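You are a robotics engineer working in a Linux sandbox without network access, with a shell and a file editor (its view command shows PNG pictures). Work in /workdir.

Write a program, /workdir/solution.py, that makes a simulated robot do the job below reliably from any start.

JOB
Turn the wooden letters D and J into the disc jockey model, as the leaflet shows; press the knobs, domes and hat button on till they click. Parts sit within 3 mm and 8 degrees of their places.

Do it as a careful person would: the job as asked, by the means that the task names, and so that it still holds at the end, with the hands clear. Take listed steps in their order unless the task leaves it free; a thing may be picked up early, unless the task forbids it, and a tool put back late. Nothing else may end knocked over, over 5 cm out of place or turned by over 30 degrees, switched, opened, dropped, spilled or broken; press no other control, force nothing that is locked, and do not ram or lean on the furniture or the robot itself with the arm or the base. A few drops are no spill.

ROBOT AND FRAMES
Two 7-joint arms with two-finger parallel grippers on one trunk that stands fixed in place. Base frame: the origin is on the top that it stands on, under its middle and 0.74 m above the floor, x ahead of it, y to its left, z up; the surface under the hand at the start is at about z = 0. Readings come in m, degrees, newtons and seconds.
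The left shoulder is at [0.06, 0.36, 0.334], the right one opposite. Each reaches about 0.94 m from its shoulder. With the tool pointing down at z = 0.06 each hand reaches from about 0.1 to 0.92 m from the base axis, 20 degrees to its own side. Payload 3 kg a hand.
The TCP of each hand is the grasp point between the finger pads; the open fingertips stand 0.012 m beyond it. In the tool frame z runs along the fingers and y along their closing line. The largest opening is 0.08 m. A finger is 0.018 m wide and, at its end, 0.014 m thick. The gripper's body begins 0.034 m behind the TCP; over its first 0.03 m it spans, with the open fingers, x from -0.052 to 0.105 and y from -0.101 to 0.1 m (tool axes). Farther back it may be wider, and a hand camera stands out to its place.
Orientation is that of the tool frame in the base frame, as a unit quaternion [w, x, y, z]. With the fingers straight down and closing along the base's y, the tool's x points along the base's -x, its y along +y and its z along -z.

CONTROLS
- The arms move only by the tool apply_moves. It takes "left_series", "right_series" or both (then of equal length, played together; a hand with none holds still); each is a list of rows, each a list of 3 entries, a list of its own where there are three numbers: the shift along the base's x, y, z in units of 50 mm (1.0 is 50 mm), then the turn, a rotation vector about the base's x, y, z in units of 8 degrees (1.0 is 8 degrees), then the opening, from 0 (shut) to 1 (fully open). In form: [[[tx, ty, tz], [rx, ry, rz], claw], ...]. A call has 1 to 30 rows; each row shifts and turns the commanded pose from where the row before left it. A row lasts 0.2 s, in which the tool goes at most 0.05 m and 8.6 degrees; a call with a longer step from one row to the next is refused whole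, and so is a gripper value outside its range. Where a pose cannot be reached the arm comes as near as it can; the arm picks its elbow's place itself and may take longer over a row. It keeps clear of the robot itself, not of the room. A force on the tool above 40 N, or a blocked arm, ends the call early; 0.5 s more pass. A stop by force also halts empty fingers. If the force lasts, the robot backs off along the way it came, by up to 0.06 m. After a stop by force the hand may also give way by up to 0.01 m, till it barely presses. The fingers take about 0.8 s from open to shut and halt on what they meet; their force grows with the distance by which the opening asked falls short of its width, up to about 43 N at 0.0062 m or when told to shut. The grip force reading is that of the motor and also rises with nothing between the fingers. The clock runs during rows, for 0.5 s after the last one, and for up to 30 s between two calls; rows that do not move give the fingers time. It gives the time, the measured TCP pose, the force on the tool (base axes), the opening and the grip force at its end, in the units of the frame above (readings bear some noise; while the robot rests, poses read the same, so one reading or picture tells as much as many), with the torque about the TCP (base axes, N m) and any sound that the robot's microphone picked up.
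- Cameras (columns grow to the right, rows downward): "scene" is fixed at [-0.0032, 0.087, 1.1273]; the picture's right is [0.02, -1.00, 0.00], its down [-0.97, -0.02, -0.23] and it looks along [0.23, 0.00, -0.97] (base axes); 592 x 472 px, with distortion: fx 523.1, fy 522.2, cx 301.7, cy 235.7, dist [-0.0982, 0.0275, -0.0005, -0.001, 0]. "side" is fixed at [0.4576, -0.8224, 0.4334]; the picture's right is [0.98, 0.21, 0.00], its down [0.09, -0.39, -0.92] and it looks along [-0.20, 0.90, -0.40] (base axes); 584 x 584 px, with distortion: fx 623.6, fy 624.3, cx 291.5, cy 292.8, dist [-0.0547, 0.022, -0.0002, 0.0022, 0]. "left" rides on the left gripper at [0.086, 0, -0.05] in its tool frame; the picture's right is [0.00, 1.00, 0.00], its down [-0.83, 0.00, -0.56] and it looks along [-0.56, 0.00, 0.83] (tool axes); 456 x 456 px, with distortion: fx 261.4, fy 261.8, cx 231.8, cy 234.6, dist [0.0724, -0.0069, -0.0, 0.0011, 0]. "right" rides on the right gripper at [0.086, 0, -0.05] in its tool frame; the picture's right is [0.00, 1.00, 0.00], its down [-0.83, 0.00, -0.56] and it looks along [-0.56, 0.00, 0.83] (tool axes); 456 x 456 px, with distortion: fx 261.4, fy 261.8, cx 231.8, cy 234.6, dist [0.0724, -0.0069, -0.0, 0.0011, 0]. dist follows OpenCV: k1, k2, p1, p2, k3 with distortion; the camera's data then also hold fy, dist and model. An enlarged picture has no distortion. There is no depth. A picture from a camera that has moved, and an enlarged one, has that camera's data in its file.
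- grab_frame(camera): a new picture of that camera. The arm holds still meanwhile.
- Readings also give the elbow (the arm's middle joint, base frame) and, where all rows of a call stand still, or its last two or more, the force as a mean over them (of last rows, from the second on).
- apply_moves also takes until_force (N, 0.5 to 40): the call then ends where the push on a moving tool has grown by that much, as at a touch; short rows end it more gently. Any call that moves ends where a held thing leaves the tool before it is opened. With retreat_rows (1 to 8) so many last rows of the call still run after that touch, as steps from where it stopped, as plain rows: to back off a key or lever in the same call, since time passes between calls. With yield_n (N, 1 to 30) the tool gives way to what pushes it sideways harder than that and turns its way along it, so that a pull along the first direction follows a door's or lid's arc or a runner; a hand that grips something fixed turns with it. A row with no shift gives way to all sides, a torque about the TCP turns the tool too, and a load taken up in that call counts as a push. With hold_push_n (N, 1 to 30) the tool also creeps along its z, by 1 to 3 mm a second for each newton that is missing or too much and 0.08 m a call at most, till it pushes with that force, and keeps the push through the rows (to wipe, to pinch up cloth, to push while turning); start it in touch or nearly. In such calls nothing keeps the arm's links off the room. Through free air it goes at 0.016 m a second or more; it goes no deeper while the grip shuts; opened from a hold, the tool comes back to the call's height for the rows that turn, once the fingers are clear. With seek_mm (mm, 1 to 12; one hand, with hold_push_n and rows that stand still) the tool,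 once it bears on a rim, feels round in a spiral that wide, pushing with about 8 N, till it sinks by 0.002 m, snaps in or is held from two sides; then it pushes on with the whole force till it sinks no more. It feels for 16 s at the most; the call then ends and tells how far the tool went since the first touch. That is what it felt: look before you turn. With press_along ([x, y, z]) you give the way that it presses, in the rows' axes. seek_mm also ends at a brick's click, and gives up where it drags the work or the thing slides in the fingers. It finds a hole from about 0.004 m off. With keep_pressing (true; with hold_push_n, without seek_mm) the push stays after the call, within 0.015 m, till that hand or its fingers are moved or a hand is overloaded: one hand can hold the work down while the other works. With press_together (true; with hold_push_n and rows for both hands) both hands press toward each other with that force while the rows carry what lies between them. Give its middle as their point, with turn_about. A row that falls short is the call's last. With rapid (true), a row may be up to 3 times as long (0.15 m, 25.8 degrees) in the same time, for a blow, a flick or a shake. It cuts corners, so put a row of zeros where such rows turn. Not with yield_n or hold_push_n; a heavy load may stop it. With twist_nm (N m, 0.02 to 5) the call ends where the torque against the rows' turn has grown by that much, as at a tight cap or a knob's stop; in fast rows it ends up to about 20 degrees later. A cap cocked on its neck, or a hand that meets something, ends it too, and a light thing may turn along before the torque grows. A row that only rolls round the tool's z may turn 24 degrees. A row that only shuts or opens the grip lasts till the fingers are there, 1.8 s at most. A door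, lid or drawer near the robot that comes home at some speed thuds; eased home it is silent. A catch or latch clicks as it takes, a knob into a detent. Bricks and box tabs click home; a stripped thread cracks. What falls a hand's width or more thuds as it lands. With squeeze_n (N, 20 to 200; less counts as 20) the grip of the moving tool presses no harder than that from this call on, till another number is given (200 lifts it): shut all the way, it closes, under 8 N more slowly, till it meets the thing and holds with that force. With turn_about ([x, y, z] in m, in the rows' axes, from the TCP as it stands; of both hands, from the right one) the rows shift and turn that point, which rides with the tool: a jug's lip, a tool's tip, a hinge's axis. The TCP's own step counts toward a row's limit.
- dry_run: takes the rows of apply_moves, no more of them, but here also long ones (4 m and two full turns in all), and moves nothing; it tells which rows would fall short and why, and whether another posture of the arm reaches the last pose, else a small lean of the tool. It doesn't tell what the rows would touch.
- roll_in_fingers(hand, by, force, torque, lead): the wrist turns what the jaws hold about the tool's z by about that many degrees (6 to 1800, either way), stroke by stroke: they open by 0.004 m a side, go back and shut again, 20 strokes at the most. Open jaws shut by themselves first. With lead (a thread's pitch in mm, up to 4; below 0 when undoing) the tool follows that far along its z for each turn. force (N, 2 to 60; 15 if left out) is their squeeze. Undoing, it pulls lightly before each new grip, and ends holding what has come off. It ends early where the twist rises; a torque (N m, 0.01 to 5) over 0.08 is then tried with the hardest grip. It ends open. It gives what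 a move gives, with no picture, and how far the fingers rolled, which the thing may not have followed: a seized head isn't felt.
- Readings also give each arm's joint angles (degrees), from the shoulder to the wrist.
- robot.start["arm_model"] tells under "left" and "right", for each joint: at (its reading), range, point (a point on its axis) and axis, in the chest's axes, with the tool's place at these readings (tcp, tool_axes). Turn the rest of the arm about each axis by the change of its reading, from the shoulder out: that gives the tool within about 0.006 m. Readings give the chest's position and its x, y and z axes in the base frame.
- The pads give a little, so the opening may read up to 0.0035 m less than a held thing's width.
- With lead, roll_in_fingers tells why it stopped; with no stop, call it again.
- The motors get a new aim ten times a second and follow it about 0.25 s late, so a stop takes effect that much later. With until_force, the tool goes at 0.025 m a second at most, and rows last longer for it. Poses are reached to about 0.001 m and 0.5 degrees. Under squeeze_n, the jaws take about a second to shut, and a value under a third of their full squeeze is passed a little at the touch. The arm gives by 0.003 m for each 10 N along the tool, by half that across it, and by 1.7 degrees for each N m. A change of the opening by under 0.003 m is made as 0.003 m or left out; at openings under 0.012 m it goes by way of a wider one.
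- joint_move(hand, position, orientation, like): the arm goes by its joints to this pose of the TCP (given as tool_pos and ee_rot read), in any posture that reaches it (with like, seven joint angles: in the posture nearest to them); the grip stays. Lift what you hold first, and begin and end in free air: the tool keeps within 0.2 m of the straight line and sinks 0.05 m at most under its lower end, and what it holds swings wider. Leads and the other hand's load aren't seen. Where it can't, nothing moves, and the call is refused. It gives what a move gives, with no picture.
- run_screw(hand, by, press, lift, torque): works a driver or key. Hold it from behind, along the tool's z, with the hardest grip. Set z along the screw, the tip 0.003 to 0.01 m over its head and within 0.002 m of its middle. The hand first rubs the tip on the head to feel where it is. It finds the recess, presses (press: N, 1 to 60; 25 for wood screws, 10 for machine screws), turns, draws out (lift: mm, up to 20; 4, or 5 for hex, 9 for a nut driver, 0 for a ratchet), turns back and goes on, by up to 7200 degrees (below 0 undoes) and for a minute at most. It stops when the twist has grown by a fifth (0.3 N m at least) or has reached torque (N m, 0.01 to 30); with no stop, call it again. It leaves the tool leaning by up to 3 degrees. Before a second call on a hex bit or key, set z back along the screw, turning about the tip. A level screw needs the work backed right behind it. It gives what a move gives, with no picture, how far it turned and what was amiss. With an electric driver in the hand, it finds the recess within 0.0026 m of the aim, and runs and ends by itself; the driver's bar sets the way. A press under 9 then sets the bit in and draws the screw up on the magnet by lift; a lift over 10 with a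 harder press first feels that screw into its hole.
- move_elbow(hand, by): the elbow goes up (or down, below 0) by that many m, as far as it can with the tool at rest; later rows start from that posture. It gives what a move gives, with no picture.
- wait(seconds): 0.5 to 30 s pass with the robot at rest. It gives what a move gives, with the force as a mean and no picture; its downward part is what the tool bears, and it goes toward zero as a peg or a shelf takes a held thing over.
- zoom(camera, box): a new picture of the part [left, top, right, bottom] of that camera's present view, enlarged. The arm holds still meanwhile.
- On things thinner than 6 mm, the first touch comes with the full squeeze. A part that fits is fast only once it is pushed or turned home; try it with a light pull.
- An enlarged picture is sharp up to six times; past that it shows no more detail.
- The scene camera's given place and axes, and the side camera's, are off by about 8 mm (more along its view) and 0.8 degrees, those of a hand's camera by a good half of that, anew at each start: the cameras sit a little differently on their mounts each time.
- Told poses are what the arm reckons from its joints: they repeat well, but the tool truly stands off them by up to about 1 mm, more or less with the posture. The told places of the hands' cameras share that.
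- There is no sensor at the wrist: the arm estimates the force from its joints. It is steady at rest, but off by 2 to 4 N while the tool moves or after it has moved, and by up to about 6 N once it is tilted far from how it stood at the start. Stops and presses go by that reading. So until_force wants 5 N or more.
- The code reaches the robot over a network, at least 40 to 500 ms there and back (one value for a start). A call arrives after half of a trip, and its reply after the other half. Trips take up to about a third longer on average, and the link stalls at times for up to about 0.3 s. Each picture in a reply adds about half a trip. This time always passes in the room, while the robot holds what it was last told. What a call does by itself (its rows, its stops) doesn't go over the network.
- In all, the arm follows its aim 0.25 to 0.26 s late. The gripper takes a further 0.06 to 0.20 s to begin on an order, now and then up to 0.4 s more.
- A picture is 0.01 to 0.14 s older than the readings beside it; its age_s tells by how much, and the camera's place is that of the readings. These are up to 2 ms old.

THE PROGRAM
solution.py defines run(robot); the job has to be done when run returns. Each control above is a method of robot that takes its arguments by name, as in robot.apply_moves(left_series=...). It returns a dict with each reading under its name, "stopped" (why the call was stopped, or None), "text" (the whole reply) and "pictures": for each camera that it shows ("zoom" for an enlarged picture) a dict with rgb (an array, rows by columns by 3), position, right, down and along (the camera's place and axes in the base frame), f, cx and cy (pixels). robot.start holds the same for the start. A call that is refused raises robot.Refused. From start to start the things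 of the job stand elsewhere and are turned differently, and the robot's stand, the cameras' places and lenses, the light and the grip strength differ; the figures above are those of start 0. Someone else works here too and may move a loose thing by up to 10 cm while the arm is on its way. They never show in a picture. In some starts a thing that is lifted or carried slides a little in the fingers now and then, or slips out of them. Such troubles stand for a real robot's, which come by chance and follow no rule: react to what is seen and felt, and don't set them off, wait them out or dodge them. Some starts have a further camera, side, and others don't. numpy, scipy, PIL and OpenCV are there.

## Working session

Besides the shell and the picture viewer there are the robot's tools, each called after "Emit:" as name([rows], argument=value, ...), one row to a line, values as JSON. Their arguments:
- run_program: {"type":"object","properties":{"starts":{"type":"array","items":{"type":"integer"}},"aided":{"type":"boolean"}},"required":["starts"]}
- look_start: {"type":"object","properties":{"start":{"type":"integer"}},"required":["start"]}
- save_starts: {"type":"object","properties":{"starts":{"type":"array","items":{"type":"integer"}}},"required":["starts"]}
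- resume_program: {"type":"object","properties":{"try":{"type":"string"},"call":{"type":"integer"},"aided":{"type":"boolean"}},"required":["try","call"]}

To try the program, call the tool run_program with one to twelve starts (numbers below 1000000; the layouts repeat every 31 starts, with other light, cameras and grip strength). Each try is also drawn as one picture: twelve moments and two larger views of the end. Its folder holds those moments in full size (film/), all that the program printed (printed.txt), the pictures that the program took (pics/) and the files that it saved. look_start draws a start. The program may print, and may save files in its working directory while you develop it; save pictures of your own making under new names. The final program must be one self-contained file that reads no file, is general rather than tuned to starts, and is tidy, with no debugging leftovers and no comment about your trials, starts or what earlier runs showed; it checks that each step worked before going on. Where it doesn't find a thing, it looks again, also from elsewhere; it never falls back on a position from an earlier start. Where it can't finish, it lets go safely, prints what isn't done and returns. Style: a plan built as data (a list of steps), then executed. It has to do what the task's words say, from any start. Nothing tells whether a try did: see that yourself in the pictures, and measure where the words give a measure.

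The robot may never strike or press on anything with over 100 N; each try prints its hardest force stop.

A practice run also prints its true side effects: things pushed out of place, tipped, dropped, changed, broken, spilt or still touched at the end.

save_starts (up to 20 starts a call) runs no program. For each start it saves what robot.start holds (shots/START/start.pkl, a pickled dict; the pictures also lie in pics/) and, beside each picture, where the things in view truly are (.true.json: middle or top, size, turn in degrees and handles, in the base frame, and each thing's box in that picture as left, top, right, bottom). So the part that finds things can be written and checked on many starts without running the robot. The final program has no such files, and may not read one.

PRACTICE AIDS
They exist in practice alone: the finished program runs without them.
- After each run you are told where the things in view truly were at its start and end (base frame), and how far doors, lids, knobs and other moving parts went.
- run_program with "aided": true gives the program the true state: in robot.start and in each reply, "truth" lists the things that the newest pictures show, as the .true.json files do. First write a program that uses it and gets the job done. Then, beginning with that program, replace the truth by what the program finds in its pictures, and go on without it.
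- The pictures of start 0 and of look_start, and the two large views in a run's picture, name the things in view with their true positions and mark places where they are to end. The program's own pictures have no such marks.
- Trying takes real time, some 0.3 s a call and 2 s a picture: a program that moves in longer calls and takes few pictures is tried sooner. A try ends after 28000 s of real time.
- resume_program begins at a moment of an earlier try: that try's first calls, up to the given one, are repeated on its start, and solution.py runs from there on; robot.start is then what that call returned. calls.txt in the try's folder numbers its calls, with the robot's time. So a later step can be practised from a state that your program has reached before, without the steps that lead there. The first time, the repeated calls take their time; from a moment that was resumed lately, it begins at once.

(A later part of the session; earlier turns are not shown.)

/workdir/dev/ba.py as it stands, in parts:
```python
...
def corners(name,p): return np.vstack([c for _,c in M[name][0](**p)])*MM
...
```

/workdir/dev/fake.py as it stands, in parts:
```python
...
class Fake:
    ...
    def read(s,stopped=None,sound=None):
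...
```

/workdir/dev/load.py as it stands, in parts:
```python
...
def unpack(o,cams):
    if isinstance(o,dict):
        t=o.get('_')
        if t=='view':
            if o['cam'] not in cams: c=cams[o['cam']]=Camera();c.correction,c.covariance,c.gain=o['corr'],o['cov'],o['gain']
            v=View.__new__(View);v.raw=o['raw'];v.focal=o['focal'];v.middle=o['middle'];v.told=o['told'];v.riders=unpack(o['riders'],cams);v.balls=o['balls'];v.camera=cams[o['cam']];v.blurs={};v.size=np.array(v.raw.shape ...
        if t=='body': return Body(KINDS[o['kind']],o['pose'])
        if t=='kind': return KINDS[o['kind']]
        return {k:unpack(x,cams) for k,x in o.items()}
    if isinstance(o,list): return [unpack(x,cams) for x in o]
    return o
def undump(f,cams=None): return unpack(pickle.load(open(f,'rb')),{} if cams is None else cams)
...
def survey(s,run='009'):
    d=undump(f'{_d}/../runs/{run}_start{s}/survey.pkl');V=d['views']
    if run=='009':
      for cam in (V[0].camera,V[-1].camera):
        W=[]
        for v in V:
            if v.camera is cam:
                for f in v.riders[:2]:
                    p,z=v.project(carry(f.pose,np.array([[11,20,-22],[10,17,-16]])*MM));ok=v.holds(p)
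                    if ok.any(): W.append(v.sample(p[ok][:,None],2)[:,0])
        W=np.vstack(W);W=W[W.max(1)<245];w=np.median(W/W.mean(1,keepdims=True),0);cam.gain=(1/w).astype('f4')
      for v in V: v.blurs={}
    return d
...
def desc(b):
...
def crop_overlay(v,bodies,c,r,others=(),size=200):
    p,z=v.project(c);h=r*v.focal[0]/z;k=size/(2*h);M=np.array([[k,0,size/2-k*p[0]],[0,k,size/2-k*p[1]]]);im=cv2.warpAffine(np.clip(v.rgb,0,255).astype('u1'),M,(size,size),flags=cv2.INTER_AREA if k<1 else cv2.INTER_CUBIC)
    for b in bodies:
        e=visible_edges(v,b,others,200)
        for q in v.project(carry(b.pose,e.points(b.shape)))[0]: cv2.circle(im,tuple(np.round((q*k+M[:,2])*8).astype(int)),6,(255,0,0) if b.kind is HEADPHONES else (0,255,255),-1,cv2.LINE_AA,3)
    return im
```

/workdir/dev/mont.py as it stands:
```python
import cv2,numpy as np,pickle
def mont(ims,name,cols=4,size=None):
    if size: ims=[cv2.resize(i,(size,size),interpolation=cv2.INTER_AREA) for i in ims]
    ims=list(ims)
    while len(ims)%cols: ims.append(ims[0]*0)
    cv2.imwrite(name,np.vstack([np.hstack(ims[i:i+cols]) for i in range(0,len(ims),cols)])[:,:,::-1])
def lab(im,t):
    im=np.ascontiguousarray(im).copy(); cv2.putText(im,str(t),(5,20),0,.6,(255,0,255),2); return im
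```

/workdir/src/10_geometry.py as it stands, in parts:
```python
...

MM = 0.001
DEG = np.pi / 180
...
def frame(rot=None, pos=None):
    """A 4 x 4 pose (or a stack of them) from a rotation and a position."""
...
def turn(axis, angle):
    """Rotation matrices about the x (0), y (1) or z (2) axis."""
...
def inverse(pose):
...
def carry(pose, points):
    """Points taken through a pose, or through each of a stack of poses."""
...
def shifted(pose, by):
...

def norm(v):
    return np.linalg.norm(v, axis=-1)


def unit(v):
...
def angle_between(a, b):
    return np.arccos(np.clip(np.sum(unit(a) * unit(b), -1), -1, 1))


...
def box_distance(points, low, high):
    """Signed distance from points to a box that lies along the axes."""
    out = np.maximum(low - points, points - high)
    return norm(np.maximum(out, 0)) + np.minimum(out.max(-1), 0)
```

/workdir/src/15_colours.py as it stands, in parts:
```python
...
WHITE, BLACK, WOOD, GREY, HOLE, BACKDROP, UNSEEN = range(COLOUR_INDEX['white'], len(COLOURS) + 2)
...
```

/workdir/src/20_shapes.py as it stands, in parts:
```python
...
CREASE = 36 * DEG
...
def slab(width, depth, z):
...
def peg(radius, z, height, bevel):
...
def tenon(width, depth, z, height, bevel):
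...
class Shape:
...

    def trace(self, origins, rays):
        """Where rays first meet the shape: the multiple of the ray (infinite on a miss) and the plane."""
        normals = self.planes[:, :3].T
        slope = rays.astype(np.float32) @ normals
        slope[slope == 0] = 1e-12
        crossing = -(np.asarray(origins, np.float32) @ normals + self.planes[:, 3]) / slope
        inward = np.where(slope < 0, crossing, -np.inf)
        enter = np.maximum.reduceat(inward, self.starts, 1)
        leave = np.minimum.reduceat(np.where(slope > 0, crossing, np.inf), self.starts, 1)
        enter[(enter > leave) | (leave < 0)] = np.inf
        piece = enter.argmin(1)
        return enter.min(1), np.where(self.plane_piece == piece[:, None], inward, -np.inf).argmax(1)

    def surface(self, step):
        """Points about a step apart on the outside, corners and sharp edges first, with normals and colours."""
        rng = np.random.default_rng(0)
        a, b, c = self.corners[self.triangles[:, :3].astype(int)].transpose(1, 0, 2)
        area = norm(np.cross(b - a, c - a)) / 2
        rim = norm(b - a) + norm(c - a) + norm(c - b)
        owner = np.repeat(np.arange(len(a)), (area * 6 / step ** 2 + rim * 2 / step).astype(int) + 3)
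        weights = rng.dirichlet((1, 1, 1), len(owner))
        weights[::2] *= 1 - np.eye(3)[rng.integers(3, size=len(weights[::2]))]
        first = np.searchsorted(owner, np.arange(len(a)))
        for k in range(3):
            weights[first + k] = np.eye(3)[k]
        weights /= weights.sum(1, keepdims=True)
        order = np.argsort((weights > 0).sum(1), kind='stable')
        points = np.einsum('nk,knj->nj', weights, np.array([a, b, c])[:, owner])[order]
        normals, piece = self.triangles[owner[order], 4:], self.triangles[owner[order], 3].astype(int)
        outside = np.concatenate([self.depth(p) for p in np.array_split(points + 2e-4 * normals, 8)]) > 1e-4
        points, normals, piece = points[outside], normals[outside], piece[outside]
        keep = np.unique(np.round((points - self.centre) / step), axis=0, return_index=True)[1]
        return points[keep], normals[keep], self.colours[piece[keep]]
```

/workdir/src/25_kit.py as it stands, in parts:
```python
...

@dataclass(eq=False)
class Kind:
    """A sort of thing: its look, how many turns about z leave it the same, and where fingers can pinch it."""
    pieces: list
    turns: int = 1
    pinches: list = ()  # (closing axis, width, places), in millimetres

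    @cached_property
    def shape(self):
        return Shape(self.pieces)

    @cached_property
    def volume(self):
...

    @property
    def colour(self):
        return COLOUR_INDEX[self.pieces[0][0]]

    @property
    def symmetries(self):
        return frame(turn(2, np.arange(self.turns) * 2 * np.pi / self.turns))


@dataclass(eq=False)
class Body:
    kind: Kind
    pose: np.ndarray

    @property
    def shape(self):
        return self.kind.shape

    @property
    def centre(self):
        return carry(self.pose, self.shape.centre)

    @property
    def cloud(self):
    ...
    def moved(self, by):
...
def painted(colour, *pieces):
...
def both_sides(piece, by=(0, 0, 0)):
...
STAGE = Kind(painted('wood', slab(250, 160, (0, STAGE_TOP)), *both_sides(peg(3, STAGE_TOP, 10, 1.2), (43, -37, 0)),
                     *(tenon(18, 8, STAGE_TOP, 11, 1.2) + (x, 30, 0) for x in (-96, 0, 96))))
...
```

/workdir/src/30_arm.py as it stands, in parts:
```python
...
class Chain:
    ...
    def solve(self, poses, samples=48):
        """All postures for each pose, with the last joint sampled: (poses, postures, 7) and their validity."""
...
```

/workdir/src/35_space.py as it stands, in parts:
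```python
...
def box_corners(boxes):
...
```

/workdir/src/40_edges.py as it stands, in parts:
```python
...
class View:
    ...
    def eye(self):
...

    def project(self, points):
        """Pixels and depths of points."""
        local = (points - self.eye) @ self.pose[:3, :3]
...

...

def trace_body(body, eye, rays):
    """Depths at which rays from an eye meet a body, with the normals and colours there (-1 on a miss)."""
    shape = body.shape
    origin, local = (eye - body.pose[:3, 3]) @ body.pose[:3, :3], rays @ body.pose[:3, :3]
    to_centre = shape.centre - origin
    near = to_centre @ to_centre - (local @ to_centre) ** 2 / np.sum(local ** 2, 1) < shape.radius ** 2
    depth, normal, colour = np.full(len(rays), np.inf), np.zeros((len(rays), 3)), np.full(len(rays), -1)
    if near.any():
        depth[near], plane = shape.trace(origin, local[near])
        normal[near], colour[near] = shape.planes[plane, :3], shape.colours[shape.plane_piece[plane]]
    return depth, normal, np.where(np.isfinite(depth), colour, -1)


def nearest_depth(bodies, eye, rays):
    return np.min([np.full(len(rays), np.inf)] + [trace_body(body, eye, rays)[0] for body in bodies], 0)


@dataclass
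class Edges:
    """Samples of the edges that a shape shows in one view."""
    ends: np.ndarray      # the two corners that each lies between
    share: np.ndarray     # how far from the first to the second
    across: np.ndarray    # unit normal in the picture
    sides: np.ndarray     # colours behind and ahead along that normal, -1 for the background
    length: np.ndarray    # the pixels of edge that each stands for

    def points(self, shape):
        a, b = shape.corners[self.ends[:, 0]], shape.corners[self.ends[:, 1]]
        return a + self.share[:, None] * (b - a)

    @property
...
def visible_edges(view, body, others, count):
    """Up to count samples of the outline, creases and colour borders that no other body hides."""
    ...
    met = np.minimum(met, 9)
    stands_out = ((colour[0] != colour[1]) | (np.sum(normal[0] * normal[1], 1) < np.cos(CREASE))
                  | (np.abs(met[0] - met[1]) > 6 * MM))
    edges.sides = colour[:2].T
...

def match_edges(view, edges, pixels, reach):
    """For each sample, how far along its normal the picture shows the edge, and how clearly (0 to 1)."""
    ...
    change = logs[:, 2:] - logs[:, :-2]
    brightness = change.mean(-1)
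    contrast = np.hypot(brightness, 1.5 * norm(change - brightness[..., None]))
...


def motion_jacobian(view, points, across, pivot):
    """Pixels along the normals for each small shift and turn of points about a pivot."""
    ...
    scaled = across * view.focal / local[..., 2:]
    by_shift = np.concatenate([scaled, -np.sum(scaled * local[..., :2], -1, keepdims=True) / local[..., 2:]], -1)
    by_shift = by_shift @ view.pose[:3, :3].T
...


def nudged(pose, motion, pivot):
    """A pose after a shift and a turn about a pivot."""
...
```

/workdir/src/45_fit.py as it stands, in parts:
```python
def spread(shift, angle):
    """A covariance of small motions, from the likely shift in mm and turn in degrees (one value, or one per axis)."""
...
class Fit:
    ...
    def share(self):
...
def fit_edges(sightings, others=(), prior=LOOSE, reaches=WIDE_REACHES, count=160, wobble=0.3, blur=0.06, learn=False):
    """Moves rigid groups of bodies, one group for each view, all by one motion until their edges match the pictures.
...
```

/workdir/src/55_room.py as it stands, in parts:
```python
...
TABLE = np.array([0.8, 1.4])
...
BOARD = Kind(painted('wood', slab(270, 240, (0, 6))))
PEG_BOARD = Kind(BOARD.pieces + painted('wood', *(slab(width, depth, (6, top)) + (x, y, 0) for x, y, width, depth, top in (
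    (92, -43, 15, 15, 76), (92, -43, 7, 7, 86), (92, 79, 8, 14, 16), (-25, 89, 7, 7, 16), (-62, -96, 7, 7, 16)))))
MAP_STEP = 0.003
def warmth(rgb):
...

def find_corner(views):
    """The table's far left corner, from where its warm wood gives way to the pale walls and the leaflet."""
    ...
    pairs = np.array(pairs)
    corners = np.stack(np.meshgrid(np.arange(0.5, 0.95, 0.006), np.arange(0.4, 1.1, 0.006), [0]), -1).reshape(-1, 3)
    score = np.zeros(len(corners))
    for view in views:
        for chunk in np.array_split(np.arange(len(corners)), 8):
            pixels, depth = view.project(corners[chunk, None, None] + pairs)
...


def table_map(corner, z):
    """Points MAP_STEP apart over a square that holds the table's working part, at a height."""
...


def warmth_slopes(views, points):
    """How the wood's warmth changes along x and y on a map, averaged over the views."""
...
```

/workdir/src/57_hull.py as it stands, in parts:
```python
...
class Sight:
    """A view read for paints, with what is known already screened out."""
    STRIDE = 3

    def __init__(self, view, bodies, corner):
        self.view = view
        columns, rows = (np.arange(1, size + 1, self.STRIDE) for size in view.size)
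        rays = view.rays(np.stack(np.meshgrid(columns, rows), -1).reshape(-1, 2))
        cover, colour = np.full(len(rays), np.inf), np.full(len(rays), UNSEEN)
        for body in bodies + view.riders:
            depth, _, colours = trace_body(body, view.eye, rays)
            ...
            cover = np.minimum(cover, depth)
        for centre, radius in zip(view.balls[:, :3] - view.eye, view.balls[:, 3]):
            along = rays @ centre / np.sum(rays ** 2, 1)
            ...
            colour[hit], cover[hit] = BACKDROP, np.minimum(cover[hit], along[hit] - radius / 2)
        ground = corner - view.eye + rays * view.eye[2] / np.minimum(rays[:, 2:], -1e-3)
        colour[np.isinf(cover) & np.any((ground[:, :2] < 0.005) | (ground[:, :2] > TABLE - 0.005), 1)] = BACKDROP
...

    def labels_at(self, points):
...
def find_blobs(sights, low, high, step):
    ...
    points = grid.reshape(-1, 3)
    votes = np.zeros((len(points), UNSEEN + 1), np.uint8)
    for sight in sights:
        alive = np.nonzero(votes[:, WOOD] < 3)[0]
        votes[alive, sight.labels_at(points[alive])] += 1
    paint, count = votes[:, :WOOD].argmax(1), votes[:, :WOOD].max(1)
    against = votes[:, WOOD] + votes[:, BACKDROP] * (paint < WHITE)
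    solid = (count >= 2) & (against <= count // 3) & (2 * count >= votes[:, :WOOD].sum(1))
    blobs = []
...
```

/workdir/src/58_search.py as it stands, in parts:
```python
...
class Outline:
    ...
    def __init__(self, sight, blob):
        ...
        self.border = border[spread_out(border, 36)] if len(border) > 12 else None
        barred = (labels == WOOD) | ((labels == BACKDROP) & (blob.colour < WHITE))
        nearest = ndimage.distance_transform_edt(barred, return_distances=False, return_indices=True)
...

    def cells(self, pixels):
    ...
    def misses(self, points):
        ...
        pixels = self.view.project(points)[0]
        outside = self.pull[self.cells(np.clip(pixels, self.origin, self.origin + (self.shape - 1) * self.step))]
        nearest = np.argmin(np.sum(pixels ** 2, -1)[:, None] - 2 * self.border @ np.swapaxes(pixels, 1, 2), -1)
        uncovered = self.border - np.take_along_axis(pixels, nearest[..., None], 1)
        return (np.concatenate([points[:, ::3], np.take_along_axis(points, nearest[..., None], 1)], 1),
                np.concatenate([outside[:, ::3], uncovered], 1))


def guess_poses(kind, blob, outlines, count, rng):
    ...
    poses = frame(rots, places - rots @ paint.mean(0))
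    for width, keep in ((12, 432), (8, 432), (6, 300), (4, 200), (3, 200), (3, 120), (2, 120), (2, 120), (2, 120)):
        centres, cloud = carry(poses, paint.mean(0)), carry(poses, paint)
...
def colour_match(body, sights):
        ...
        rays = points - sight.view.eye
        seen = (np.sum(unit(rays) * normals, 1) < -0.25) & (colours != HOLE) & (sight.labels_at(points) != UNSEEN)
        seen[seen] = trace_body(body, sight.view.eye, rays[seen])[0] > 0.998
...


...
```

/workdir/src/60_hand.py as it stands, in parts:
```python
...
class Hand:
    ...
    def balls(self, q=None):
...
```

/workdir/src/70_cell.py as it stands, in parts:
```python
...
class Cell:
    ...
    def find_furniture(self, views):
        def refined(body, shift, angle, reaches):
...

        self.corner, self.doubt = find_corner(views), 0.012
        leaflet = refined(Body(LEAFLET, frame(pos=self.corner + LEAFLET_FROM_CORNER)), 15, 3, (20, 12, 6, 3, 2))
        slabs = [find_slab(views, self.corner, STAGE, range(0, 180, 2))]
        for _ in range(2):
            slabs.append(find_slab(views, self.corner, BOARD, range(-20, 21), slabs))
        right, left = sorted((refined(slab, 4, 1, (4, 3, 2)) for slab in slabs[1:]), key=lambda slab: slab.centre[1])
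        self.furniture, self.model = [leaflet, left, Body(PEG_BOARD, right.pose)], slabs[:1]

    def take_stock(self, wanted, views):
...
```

```bash
cd /workdir; python - <<'E'
p='/workdir/src/10_geometry.py';s=open(p).read()
s=s.replace('''def norm(v):
    return np.linalg.norm(v, axis=-1)
''','''def dot(a, b):
    return np.einsum('...i,...i->...', a, b)


def norm(v):
    return np.sqrt(dot(v, v))
''')
s=s.replace("np.clip(np.sum(unit(a) * unit(b), -1), -1, 1)","np.clip(dot(unit(a), unit(b)), -1, 1)")
s=s.replace('''    out = np.maximum(low - points, points - high)
    return norm(np.maximum(out, 0)) + np.minimum(out.max(-1), 0)''','''    out = np.maximum(low - points, points - high)
    return norm(np.maximum(out, 0)) + np.minimum(np.maximum.reduce(list(np.moveaxis(out, -1, 0))), 0)''')
s=s.replace("MM = 0.001","cv2.setNumThreads(0)\n\nMM = 0.001")
open(p,'w').write(s)
p='/workdir/src/40_edges.py';s=open(p).read()
a=s.index("    def project(self");b=s.index("    @lru_cache")
s=s[:a]+'''    @property
    def matrix(self):
        """The 3 x 4 matrix that takes points to pixels times their depth."""
        pose = self.pose
        optics = np.array([[self.focal[0], 0, self.middle[0]], [0, self.focal[1], self.middle[1]], [0, 0, 1]])
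        return optics @ pose[:3, :3].T @ np.c_[np.eye(3), -pose[:3, 3]]

    def project(self, points):
        """Pixels and depths of points."""
        matrix, shape = self.matrix, np.shape(points)[:-1]
        scaled = matrix[:, :3] @ np.reshape(points, (-1, 3)).T + matrix[:, 3:]
        return (scaled[:2] / np.maximum(scaled[2], 1e-3)).T.reshape(shape + (2,)), scaled[2].reshape(shape)

    def rays(self, pixels):
        """Rays through pixels, scaled to a depth of one."""
        back = np.linalg.inv(self.matrix[:, :3])
        return pixels @ back[:, :2].T + back[:, 2]

    def holds(self, pixels, border=0):
        x, y = pixels[..., 0], pixels[..., 1]
        return (np.minimum(x, y) >= border) & (x <= self.size[0] - 1 - border) & (y <= self.size[1] - 1 - border)

'''+s[b:]
a=s.index("def trace_body");b=s.index("@dataclass\nclass Edges")
s=s[:a]+'''def trace_body(body, eye, rays):
    """Depths at which rays from an eye meet a body, with the normals and colours there (-1 on a miss)."""
    shape, rot = body.shape, body.pose[:3, :3]
    to_centre = body.centre - eye
    near = np.nonzero((to_centre @ to_centre - shape.radius ** 2) * dot(rays, rays) < (rays @ to_centre) ** 2)[0]
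    depth, normal, colour = np.full(len(rays), np.inf), np.zeros((len(rays), 3)), np.full(len(rays), -1)
    if len(near):
        depth[near], plane = shape.trace((eye - body.pose[:3, 3]) @ rot, rays[near] @ rot)
        normal[near] = shape.planes[plane, :3]
        colour[near] = np.where(np.isfinite(depth[near]), shape.colours[shape.plane_piece[plane]], -1)
    return depth, normal, colour


def in_the_way(bodies, eye, rays):
    """Those bodies that a bundle of rays comes near."""
    if not len(rays) or not bodies:
        return []
    middle = unit(rays.mean(0))
    width = np.arccos(min(1, (unit(rays) @ middle).min()))
    centres, radii = np.array([body.centre for body in bodies]) - eye, np.array([body.shape.radius for body in bodies])
    near = (angle_between(centres, middle) < width + np.arcsin(np.minimum(1, radii / norm(centres)))) | (radii > norm(centres))
    return list(itertools.compress(bodies, near))


def nearest_depth(bodies, eye, rays):
    depths = [trace_body(body, eye, rays)[0] for body in in_the_way(bodies, eye, rays)]
    return np.min([np.full(len(rays), np.inf)] + depths, 0)


'''+s[b:]
s=s.replace("(np.sum(normal[0] * normal[1], 1) < np.cos(CREASE))","(dot(normal[0], normal[1]) < np.cos(CREASE))")
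s=s.replace('''    by_shift = np.concatenate([scaled, -np.sum(scaled * local[..., :2], -1, keepdims=True) / local[..., 2:]], -1)''','''    by_shift = np.concatenate([scaled, -dot(scaled, local[..., :2])[..., None] / local[..., 2:]], -1)''')
s=s.replace("brightness = change.mean(-1)","brightness = change @ np.float32([1, 1, 1]) / 3")
open(p,'w').write(s)
p='/workdir/src/25_kit.py';s=open(p).read()
s=s.replace('''    @property
    def centre(self):
        return carry(self.pose, self.shape.centre)''','''    @cached_property
    def centre(self):
        return carry(self.pose, self.shape.centre)''')
open(p,'w').write(s)
p='/workdir/src/20_shapes.py';s=open(p).read()
a=s.index("    def trace(self");b=s.index("    def surface(self")
s=s[:a]+'''    def trace(self, origin, rays):
        """Where rays from one origin first meet the shape: the multiple of the ray (infinite on a miss) and the plane."""
        heights = self.planes[:, :3] @ np.float32(origin) + self.planes[:, 3]
        closing = (self.planes[:, :3] / -np.where(heights == 0, 1e-9, heights)[:, None]) @ rays.T.astype(np.float32)
        front = (heights >= 0)[:, None]
        entry = np.where(front, closing, np.inf)
        enter = np.minimum.reduceat(entry, self.starts)
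        leave = np.maximum.reduceat(np.where(front, 0, closing), self.starts)
        enter[enter <= leave] = 0
        piece = enter.argmax(0)
        with np.errstate(divide='ignore'):
            return 1 / enter.max(0), np.where(self.plane_piece[:, None] == piece, entry, np.inf).argmin(0)

'''+s[b:]
open(p,'w').write(s)
p='/workdir/src/57_hull.py';s=open(p).read()
s=s.replace("for body in bodies + view.riders:","for body in in_the_way(bodies + view.riders, view.eye, rays):")
a=s.index("        for centre, radius in zip(view.balls");b=s.index("        ground = corner")
s=s[:a]+'''        centres, radii = np.float32(view.balls[:, :3] - view.eye), np.float32(view.balls[:, 3:])
        along = centres @ np.float32(unit(rays)).T
        hit = along > np.sqrt(np.maximum(dot(centres, centres)[:, None] - (radii + 0.012) ** 2, 0))
        arm = np.where(hit, along - radii / 2, np.inf).min(0, initial=np.inf) / norm(rays)
        colour[arm < cover], cover = BACKDROP, np.minimum(cover, arm)
'''+s[b:]
s=s.replace("STRIDE = 3","STRIDE = 4").replace("(np.arange(1, size + 1, self.STRIDE)","(np.arange(0, size, self.STRIDE) + 1.5")
s=s.replace("votes[:, :WOOD].argmax(1), votes[:, :WOOD].max(1)","votes[:WOOD].argmax(0), votes[:WOOD].max(0)").replace("np.zeros((len(points), UNSEEN + 1), np.uint8)","np.zeros((UNSEEN + 1, len(points)), np.uint8)").replace("votes[alive, sight.labels_at(points[alive])]","votes[sight.labels_at(points[alive]), alive]").replace("votes[:, :WOOD].sum(1)","votes[:WOOD].sum(0)").replace("votes[:, WOOD]","votes[WOOD]").replace("votes[:, BACKDROP]","votes[BACKDROP]")
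s=s.replace("ends = box_corners(np.array([[points.min(0), points.max(0)]]))","ends = box_corners(points[None, [0, -1]])").replace('''"""For each point, the paint''','''"""For each point of a box-shaped grid, the paint''')
open(p,'w').write(s)
p='/workdir/src/58_search.py';s=open(p).read()
s=s.replace("np.argmin(np.sum(pixels ** 2, -1)[:, None] - 2 * self.border @ np.swapaxes(pixels, 1, 2), -1)","np.argmin(self.border_terms @ np.float32([*np.moveaxis(pixels, -1, 0), dot(pixels, pixels)]).swapaxes(0, 1), -1)")
s=s.replace("        barred = ","        self.border_terms = None if self.border is None else np.float32(np.c_[-2 * self.border, np.ones(len(self.border))])\n        barred = ")
s=s.replace('''        outside = self.pull[self.cells(np.clip(pixels, self.origin, self.origin + (self.shape - 1) * self.step))]''','''        outside = self.pull[self.cells(np.clip(pixels[:, :40], self.origin, self.origin + (self.shape - 1) * self.step))]''').replace("points[:, ::3]","points[:, :40]").replace("outside[:, ::3]","outside")
s=s.replace("((12, 432), (8, 432), (6, 300), (4, 200), (3, 200), (3, 120), (2, 120), (2, 120), (2, 120))","((12, 432), (8, 300), (6, 200), (4, 150), (3, 120), (3, 100), (2, 80), (2, 80), (2, 80))")
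s=s.replace("(np.sum(unit(rays) * normals, 1) < -0.25)","(dot(unit(rays), normals) < -0.25)")
open(p,'w').write(s)
p='/workdir/src/55_room.py';s=open(p).read()
s=s.replace('def find_corner(views):','def find_corner(views, guess=(0.72, 0.75), reach=(0.22, 0.35)):')
s=s.replace("corners = np.stack(np.meshgrid(np.arange(0.5, 0.95, 0.006), np.arange(0.4, 1.1, 0.006), [0]), -1).reshape(-1, 3)","corners = np.array(list(itertools.product(*(np.arange(a - b, a + b, 0.006) for a, b in zip(guess, reach)), [0])))")
s=s.replace("np.array_split(np.arange(len(corners)), 8)","np.array_split(np.arange(len(corners)), len(corners) // 300 + 1)")
a=s.index("def table_map")
s=s[:a]+'''def warmth_slopes(views, origin, size):
    """How the wood's warmth changes along x and y on a level map, averaged over the views."""
    to_world = np.array([[0, MAP_STEP, origin[0]], [MAP_STEP, 0, origin[1]], [0, 0, origin[2]], [0, 0, 1]])
    total, count = np.zeros((2, size, size), np.float32), np.full((size, size), 0.3, np.float32)
    for view in views:
        warm, wood = (cv2.warpPerspective(np.float32(layer), view.matrix @ to_world, (size, size),
                                          flags=cv2.INTER_LINEAR | cv2.WARP_INVERSE_MAP)
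                      for layer in (cv2.GaussianBlur(warmth(view.rgb), (0, 0), 1.5), view.labels == WOOD))
        seen = cv2.erode(wood, np.ones((4, 4))) > 0.5
        total += np.clip(np.gradient(warm), -0.04, 0.04) * seen
        count += seen
    return cv2.GaussianBlur(np.dstack(total / count), (0, 0), 0.8)


def find_slab(views, kind, middle, reach, yaws, taken=()):
    """The best place near a middle for a wooden slab, darker than the table, that doesn't lie across those taken."""
    half = kind.shape.corners[:8].max(0)
    size = int(2 * (reach + 0.16) / MAP_STEP)
    origin = np.r_[middle[:2] - size * MAP_STEP / 2, half[2]]
    slopes = warmth_slopes(views, origin, size)
    points = origin + MAP_STEP * np.dstack([*np.indices((size, size)), np.zeros((size, size))])
    sides = np.round(half[:2] / MAP_STEP).astype(int)
    free = (norm(points[..., :2] - middle[:2]) < reach) & (np.abs(points[..., 0] - middle[0]) < 0.25)
    for body in taken:
        local = carry(inverse(body.pose), points)[..., :2]
        free &= box_distance(local, body.shape.low[:2], body.shape.high[:2]) > 0.8 * half[:2].min()
    layers, best = np.float32(np.dstack([slopes, free])), (-1, None)
    for yaw in yaws:
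        warp = cv2.getRotationMatrix2D((size / 2, size / 2), -yaw, 1)
        turned, rot, score = cv2.warpAffine(layers, warp, free.shape), turn(2, yaw * DEG), 0
        for axis in (0, 1):
            rise = ndimage.uniform_filter1d(turned[..., :2] @ np.float32(rot[:2, axis]), 2 * sides[1 - axis], 1 - axis)
            score += sum(np.sqrt(np.maximum(side * np.roll(rise, side * sides[axis], axis), 0)) for side in (1, -1))
        spot = np.unravel_index(np.argmax(score * (turned[..., 2] == 1)), score.shape)
        if score[spot] > best[0]:
            place = middle * [1, 1, 0] + rot[:, :2] @ (np.array(spot) - size / 2) * MAP_STEP
            best = (score[spot], frame(rot, place))
    return Body(kind, best[1])
'''
open(p,'w').write(s)
p='/workdir/src/70_cell.py';s=open(p).read()
s=s.replace("self.corner, self.doubt = find_corner(views), 0.012","self.corner, self.doubt = find_corner(views, self.corner, (0.04, 0.04)), 0.012")
s=s.replace('''        slabs = [find_slab(views, self.corner, STAGE, range(0, 180, 2))]
        for _ in range(2):
            slabs.append(find_slab(views, self.corner, BOARD, range(-20, 21), slabs))
        right, left = sorted((refined(slab, 4, 1, (4, 3, 2)) for slab in slabs[1:]), key=lambda slab: slab.centre[1])
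        self.furniture, self.model = [leaflet, left, Body(PEG_BOARD, right.pose)], slabs[:1]
''','''        middle = self.corner - np.r_[TABLE / 2, 0]
        self.model = [find_slab(views, STAGE, middle, 0.45, range(0, 180, 2))]
        left, right = (find_slab(views, BOARD, middle + side * 0.3 * Y, 0.25, range(-20, 21), self.model) for side in (1, -1))
        self.furniture = [leaflet, refined(left, 4, 1, (4, 3, 2)), Body(PEG_BOARD, refined(right, 4, 1, (4, 3, 2)).pose)]
''')
open(p,'w').write(s)
E
sed -i 's/;v.blurs={}//; s/      for v in V: v.blurs={}//' dev/load.py
sed -i "s/^KIT=.*/KIT=[b.kind for b in d['loose']];print([desc(b) for b in c.furniture+c.model])/" tmp/s12.py; python tmp/s12.py | cut -c1-350 | head -30
```

```text
import 82 MB 0.4 s
load 134 MB 0.4 s
corner 150 MB 1.0 sTraceback (most recent call last):
  File "/workdir/tmp/s12.py", line 14, in <module>
    c.find_furniture(d['views']);mem('furn')
    ~~~~~~~~~~~~~~~~^^^^^^^^^^^^
  File "/workdir/dev/../src/70_cell.py", line 169, in find_furniture
    self.corner, self.doubt = find_corner(views, self.corner, (0.04, 0.04)), 0.012
                              ~~~~~~~~~~~^^^^^^^^^^^^^^^^^^^^^^^^^^^^^^^^^^
  File "/workdir/dev/../src/55_room.py", line 34, in find_corner
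    corners = np.array(list(itertools.product(*(np.arange(a - b, a + b, 0.006) for a, b in zip(guess, reach)), [0])))
                                                                                           ~~~^^^^^^^^^^^^^^
TypeError: 'NoneType' object is not iterable
```

```bash
cd /workdir; sed -i "s/^find_corner(/c.corner=find_corner(/" tmp/s12.py; python tmp/s12.py | cut -c1-350 | head -30
```

```text
import 83 MB 0.3 s
load 134 MB 0.3 s
corner 152 MB 0.9 s
furn 220 MB 4.1 s
['LEAFLET(613,-88,131.3) yaw -1 up[-0.00 0.00 1.00] low 0.3', 'BOARD(341,210,3.0) yaw -0 up[-0.00 0.00 1.00] low 0.0', 'PEG_BOARD(340,-349,43.0) yaw -0 up[-0.00 0.00 1.00] low 0.0', 'STAGE(292,-63,14.5) yaw 88 up[0.00 0.00 1.00] low 0.0']
[]
stock 220 MB 30.7 s
         10640824 function calls (10640810 primitive calls) in 30.397 seconds

   Ordered by: internal time
   List reduced from 410 to 22 due to restriction <22>

   ncalls  tottime  percall  cumtime  percall filename:lineno(function)
    25182    2.600    0.000    5.357    0.000 /workdir/dev/../src/20_shapes.py:133(trace)
    50539    2.006    0.000    2.006    0.000 {method 'reduceat' of 'numpy.ufunc' objects}
    18406    1.788    0.000    1.788    0.000 /workdir/dev/../src/15_colours.py:27(likeness)
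    26645    1.201    0.000    1.201    0.000 {method 'argmin' of 'numpy.ndarray' objects}
     8087    1.176    0.000    3.449    0.000 /workdir/dev/../src/40_edges.py:163(match_edges)
     9839    1.131    0.000    2.037    0.000 /workdir/dev/../src/40_edges.py:193(motion_jacobian)
   216199    1.054    0.000    1.054    0.000 {built-in method numpy._core._multiarray_umath.c_einsum}
    27444    1.016    0.000    6.908    0.000 /workdir/dev/../src/40_edges.py:78(trace_body)
     8312    0.864    0.000    8.762    0.001 /workdir/dev/../src/40_edges.py:130(visible_edges)
      471    0.711    0.002   15.340    0.033 /workdir/dev/../src/45_fit.py:24(fit_edges)
    33836    0.697    0.000    1.729    0.000 /workdir/dev/../src/40_edges.py:53(project)
     1440    0.622    0.000    2.314    0.002 /workdir/dev/../src/58_search.py:38(misses)
    26321    0.573    0.000    0.573    0.000 {remap}
   147420    0.558    0.000    0.558    0.000 {method 'reduce' of 'numpy.ufunc' objects}
       36    0.446    0.012    6.170    0.171 /workdir/dev/../src/58_search.py:48(guess_poses)
```

```bash
cd /workdir; cat > tmp/s13.py <<'E'
import sys;sys.path.insert(0,'dev')
from load import *
d=undump('runs/010_start4/stock.pkl')
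for b in d['loose']: print(desc(b))
ims=[]
for g in d['stage']:
    print(g[0].eye)
    for v in [g[0]]+g[5:]: ims.append(np.clip(v.rgb,0,255).astype('u1'))
mont(ims,'tmp/a.png',5,400)
E
python tmp/s13.py
```

```text
HAT(400,-346,29.8) yaw -5 up[-0.01 0.00 1.00] low 4.6
HEAD(540,-377,31.0) yaw 167 up[-0.00 -0.00 1.00] low 0.4
KNOB(180,103,7.0) yaw 90 up[0.01 -0.00 1.00] low -0.6
KNOB(343,362,7.1) yaw -155 up[-0.02 -0.05 1.00] low -0.8
DESK(305,252,14.6) yaw -90 up[0.00 0.00 1.00] low 6.0
SHIRT(240,-355,30.0) yaw -90 up[0.00 0.00 1.00] low 5.9
RAISED_ARM(76,-152,7.7) yaw -173 up[-0.21 0.98 0.01] low -0.8
REACHING_ARM(254,-456,12.6) yaw 168 up[0.01 -0.00 1.00] low 6.0
HEADPHONES(361,-299,17.2) yaw -51 up[-0.00 1.00 -0.08] low 6.1
TROUSERS(270,-271,34.3) yaw -94 up[-0.00 -0.00 1.00] low 6.2
MIXER(432,237,16.5) yaw 73 up[0.00 -0.00 1.00] low 5.9
DOME(374,180,18.5) yaw 34 up[0.01 0.01 1.00] low 6.3
DOME(282,136,18.6) yaw -53 up[0.01 0.01 1.00] low 6.4
LEG(372,240,37.2) yaw -2 up[0.00 0.00 1.00] low 6.9
LEG(252,401,30.8) yaw 117 up[0.00 0.01 1.00] low 0.5
BUTTON(458,-153,6.9) yaw 91 up[0.14 -0.03 0.99] low -0.5
SPEAKER(460,119,40.9) yaw -174 up[-0.00 -0.00 1.00] low 5.8
SPEAKER(348,416,34.8) yaw -34 up[-0.00 0.00 1.00] low -0.2
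RECORD(444,6,4.7) yaw -167 up[0.03 0.02 1.00] low -0.5
RECORD(652,315,4.1) yaw -2 up[-0.04 -0.00 1.00] low -1.3
[ 0.42  -0.061  0.253]
[ 0.241 -0.254  0.195]
[0.24  0.134 0.195]
```

View /workdir/tmp/a.png

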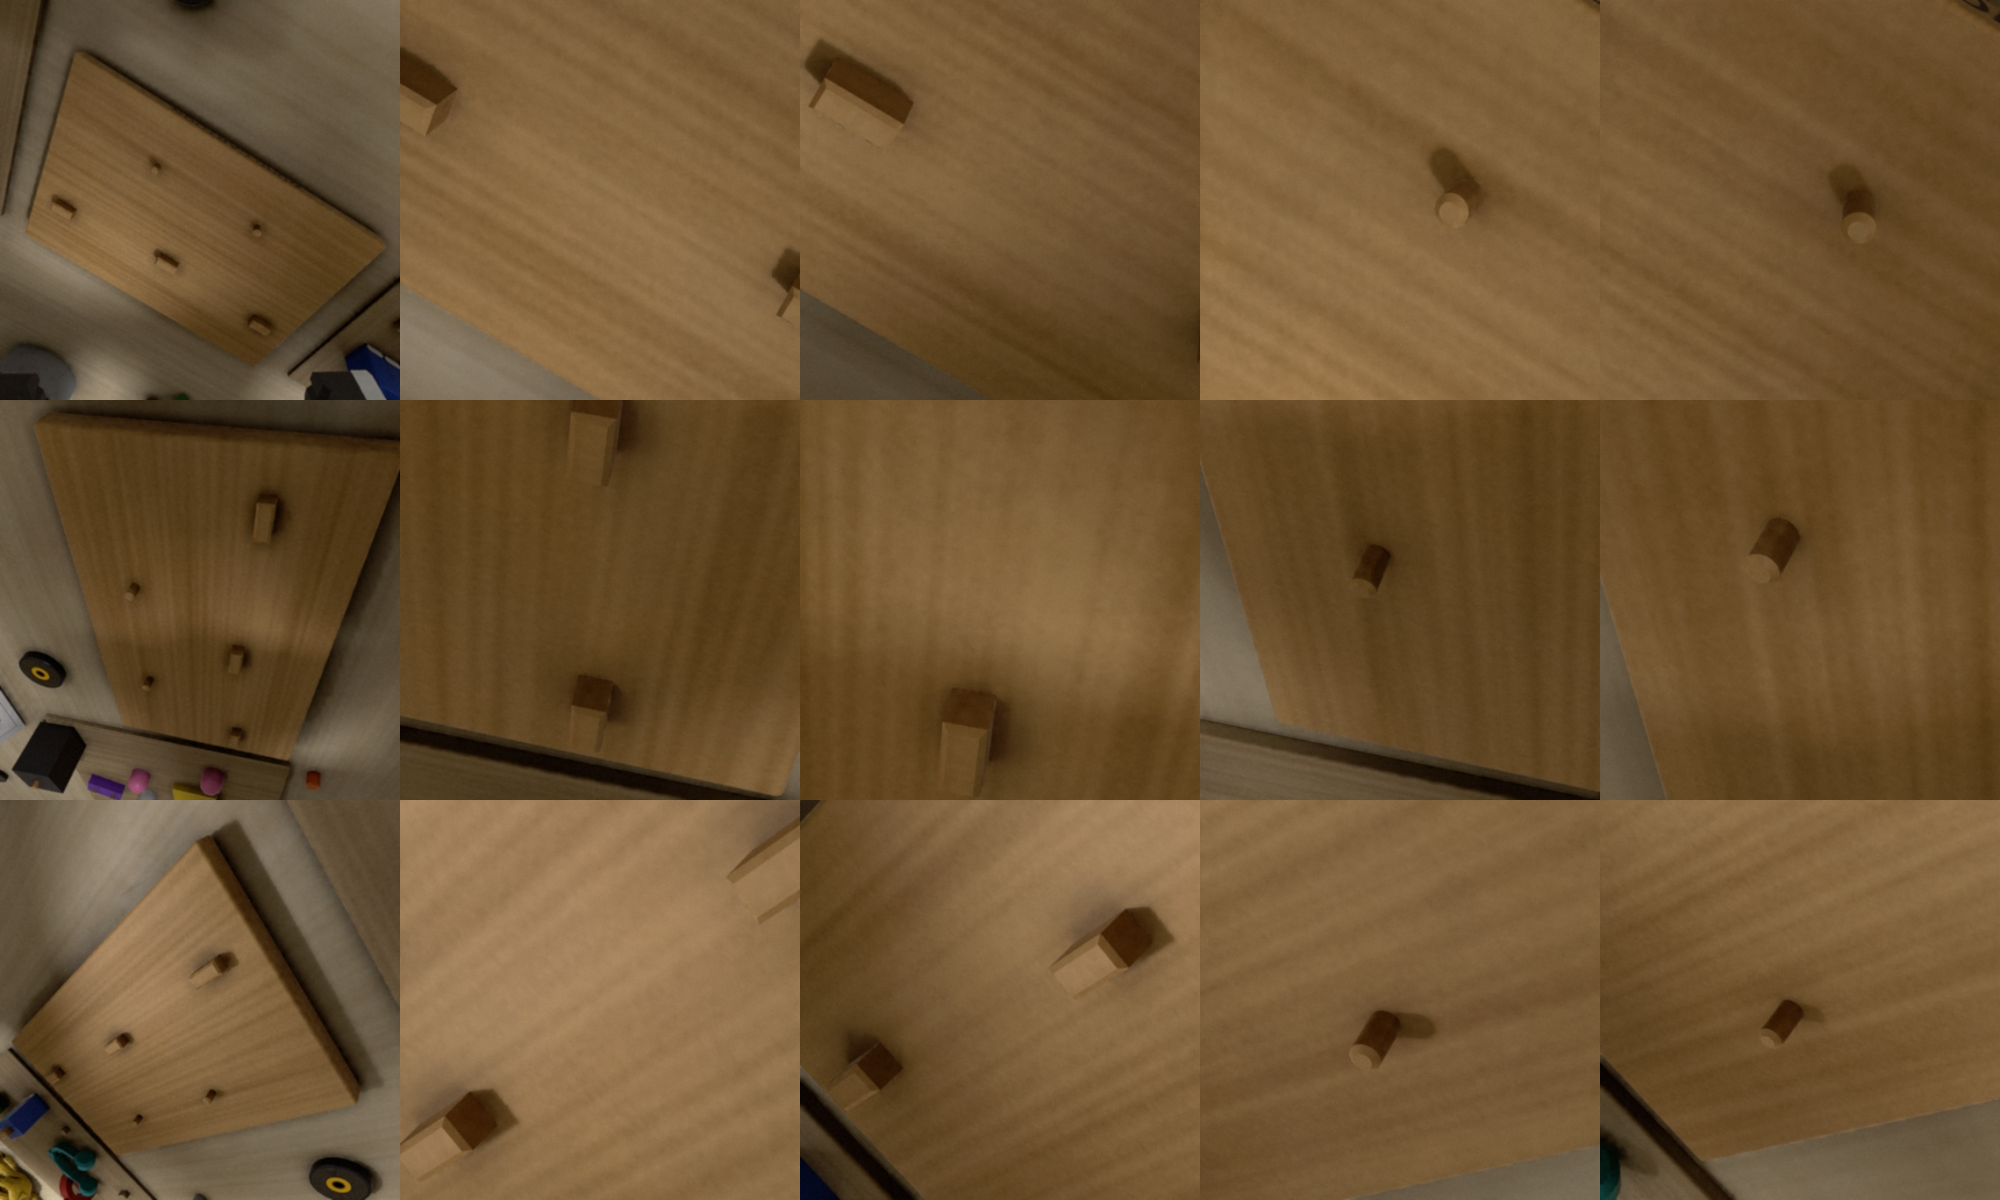

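```bash
cd /workdir; cat > dev/ba2.py <<'E'
from load import *
def corners_of(pieces): return np.vstack([p for _,p in pieces])*MM
def ba(build,theta,sets,sd=1.0,reaches=(2,1,.6,.4,.4),wob=.25,count=500,verbose=True,prior=(3,2)):
    """build(**theta)->pieces ; sets=[[pose,views,others]] ; views sharing an eye share a wobble"""
    names=list(theta);t=np.array([theta[n] for n in names],float);t0=t.copy();nt=len(t)
    eyes=[];own={}
    for k,(p,vs,o) in enumerate(sets):
        for v in vs:
            key=(k,)+tuple(v.told[:3,3].round(3))
            if key not in eyes: eyes.append(key)
            own[k,id(v)]=eyes.index(key)
    n=nt+6*len(sets)+3*len(eyes);W=np.zeros((len(eyes),3))
    for reach in reaches:
        kind=Kind(build(**dict(zip(names,t))));C=kind.shape.corners
        dC=[(corners_of(build(**dict(zip(names,t+np.eye(nt)[i]*.01))))-C)/.01 for i in range(nt)]
        J=[];r=[];w=[]
        for k,(pose,vs,others) in enumerate(sets):
            for v in vs:
                e_=own[k,id(v)];b=Body(kind,shifted(pose,W[e_]));e=visible_edges(v,b,others,count)
                if len(e.share)<4: continue
                P=carry(b.pose,e.points(b.shape));px,z=v.project(P);sc=v.focal[0]*MM/np.median(z)
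                off,cl=match_edges(v,e,px,max(2.5,reach*sc));j=np.zeros((len(P),n));m=motion_jacobian(v,P,e.across,Body(kind,pose).centre)
                j[:,nt+6*k:nt+6*k+6]=m;o=nt+6*len(sets)+3*e_;j[:,o:o+3]=m[:,:3]
                for i in range(nt): d=dC[i][e.ends[:,0]]*(1-e.share[:,None])+dC[i][e.ends[:,1]]*e.share[:,None];j[:,i]=dot(d@pose[:3,:3].T,m[:,:3])
                nz=max(.7,max(.06,reach/4)*sc);J.append(j/nz);r.append(off/nz);w.append(cl*e.weight*min(1,60/len(P)))
        J,r,w=map(np.concatenate,(J,r,w));S=np.r_[np.full(nt,sd),np.tile([prior[0]*MM]*3+[prior[1]*DEG]*3,len(sets)),np.full(3*len(eyes),wob*MM)]**-2.;x0=np.r_[t-t0,np.zeros(6*len(sets)),W.ravel()];x=np.zeros(n)
        for wd,pw in ((3,1),(2,1),(1.5,1),(1.5,2),(1.5,2)):
            tr=w/(1+((r-J@x)/wd)**2)**pw;H=np.diag(S)+J.T@(J*tr[:,None]);x=np.linalg.solve(H,J.T@(tr*r)-S*x0)
        t+=x[:nt];W+=x[nt+6*len(sets):].reshape(-1,3)
        for k,s in enumerate(sets): s[0]=nudged(s[0],x[nt+6*k:nt+6*k+6],Body(kind,s[0]).centre)
    sdv=np.sqrt(np.diag(np.linalg.inv(H)))
    if verbose: print(' '.join('%s=%.2f(%.2f)'%a for a in zip(names,t,sdv)),'| inl %.2f wob %.2f'%((w*(abs(r)<1.5)).sum()/w.sum(),W.std()/MM))
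    return dict(zip(names,t)),Kind(build(**dict(zip(names,t))))
def stage(w=250,d=160,h=18,px=43,py=-37,pr=3,ph=10,tx=96,ty=30,tw=18,td=8,th=11,bv=1.2):
    return painted('wood', slab(w, d, (0, h)), *both_sides(peg(pr, h, ph, bv), (px, py, 0)),*(tenon(tw, td, h, th, bv) + (x, ty, 0) for x in (-tx, 0, tx)))
E
cat > tmp/s14.py <<'E'
import sys;sys.path.insert(0,'dev')
from ba2 import *
d=undump('runs/010_start4/stock.pkl');st=d['model'][0];oth=d['loose']+d['furniture']
V=[v for g in d['stage'] for v in g]
for sym in (0,1):
    b=Body(STAGE,st.pose@frame(turn(2,sym*np.pi)));f=fit_edges([(v,[b]) for g in d['stage'] for v in g[:5]],oth,spread((6,6,.5),(.2,.2,2)),(10,6,3,1.5,.8),400);print(desc(b.moved(f.motion)),f.share,f.support.sum(0))
    if sym==0: best=b.moved(f.motion)
sets=[[best.pose,V,oth]]
th,k=ba(stage,dict(w=250,d=160,h=18,px=43,py=-37,pr=3,ph=10,tx=96,ty=30,tw=18,td=8,th=11,bv=1.2),sets,count=1500,sd=2)
b=Body(k,sets[0][0]);print(b.pose)
ims=[]
for g in d['stage']:
    for v,p in ((g[7],(43,-37,23)),(g[8],(-43,-37,23)),(g[6],(0,30,23))): ims.append(crop_overlay(v,[b],carry(b.pose,np.array(p)*MM),.016,size=330))
    for p in ((125,80,9),(-125,-80,9),(125,-80,9)):
        P=carry(b.pose,np.array(p)*MM);v=max(g[1:5],key=lambda v:v.holds(v.project(P)[0]));ims.append(crop_overlay(v,[b],P,.025,size=330))
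mont(ims,'tmp/a.png',6)
E
sed -i 's/e=visible_edges(v,b,others,200)/e=visible_edges(v,b,others,200 if b.shape.radius<.1 else 3000)/' dev/load.py; python tmp/s14.py
```

```text
STAGE(288,-69,13.7) yaw 89 up[0.00 -0.00 1.00] low -1.0 0.7714788693477967 [2625.144 3402.743]
STAGE(288,-68,13.7) yaw -91 up[0.00 0.00 1.00] low -1.3 0.6549805989828087 [2229.708 3404.235]
w=249.36(0.21) d=159.15(0.14) h=15.81(0.18) px=42.63(0.07) py=-36.67(0.07) pr=2.37(0.04) ph=10.21(1.16) tx=96.20(0.10) ty=30.10(0.05) tw=17.94(0.09) td=7.28(0.05) th=10.54(1.16) bv=1.45(1.16) | inl 0.83 wob 0.26
[[ 0.025 -1.    -0.     0.288]
 [ 1.     0.025 -0.001 -0.069]
 [ 0.001 -0.     1.     0.002]
 [ 0.     0.     0.     1.   ]]
```

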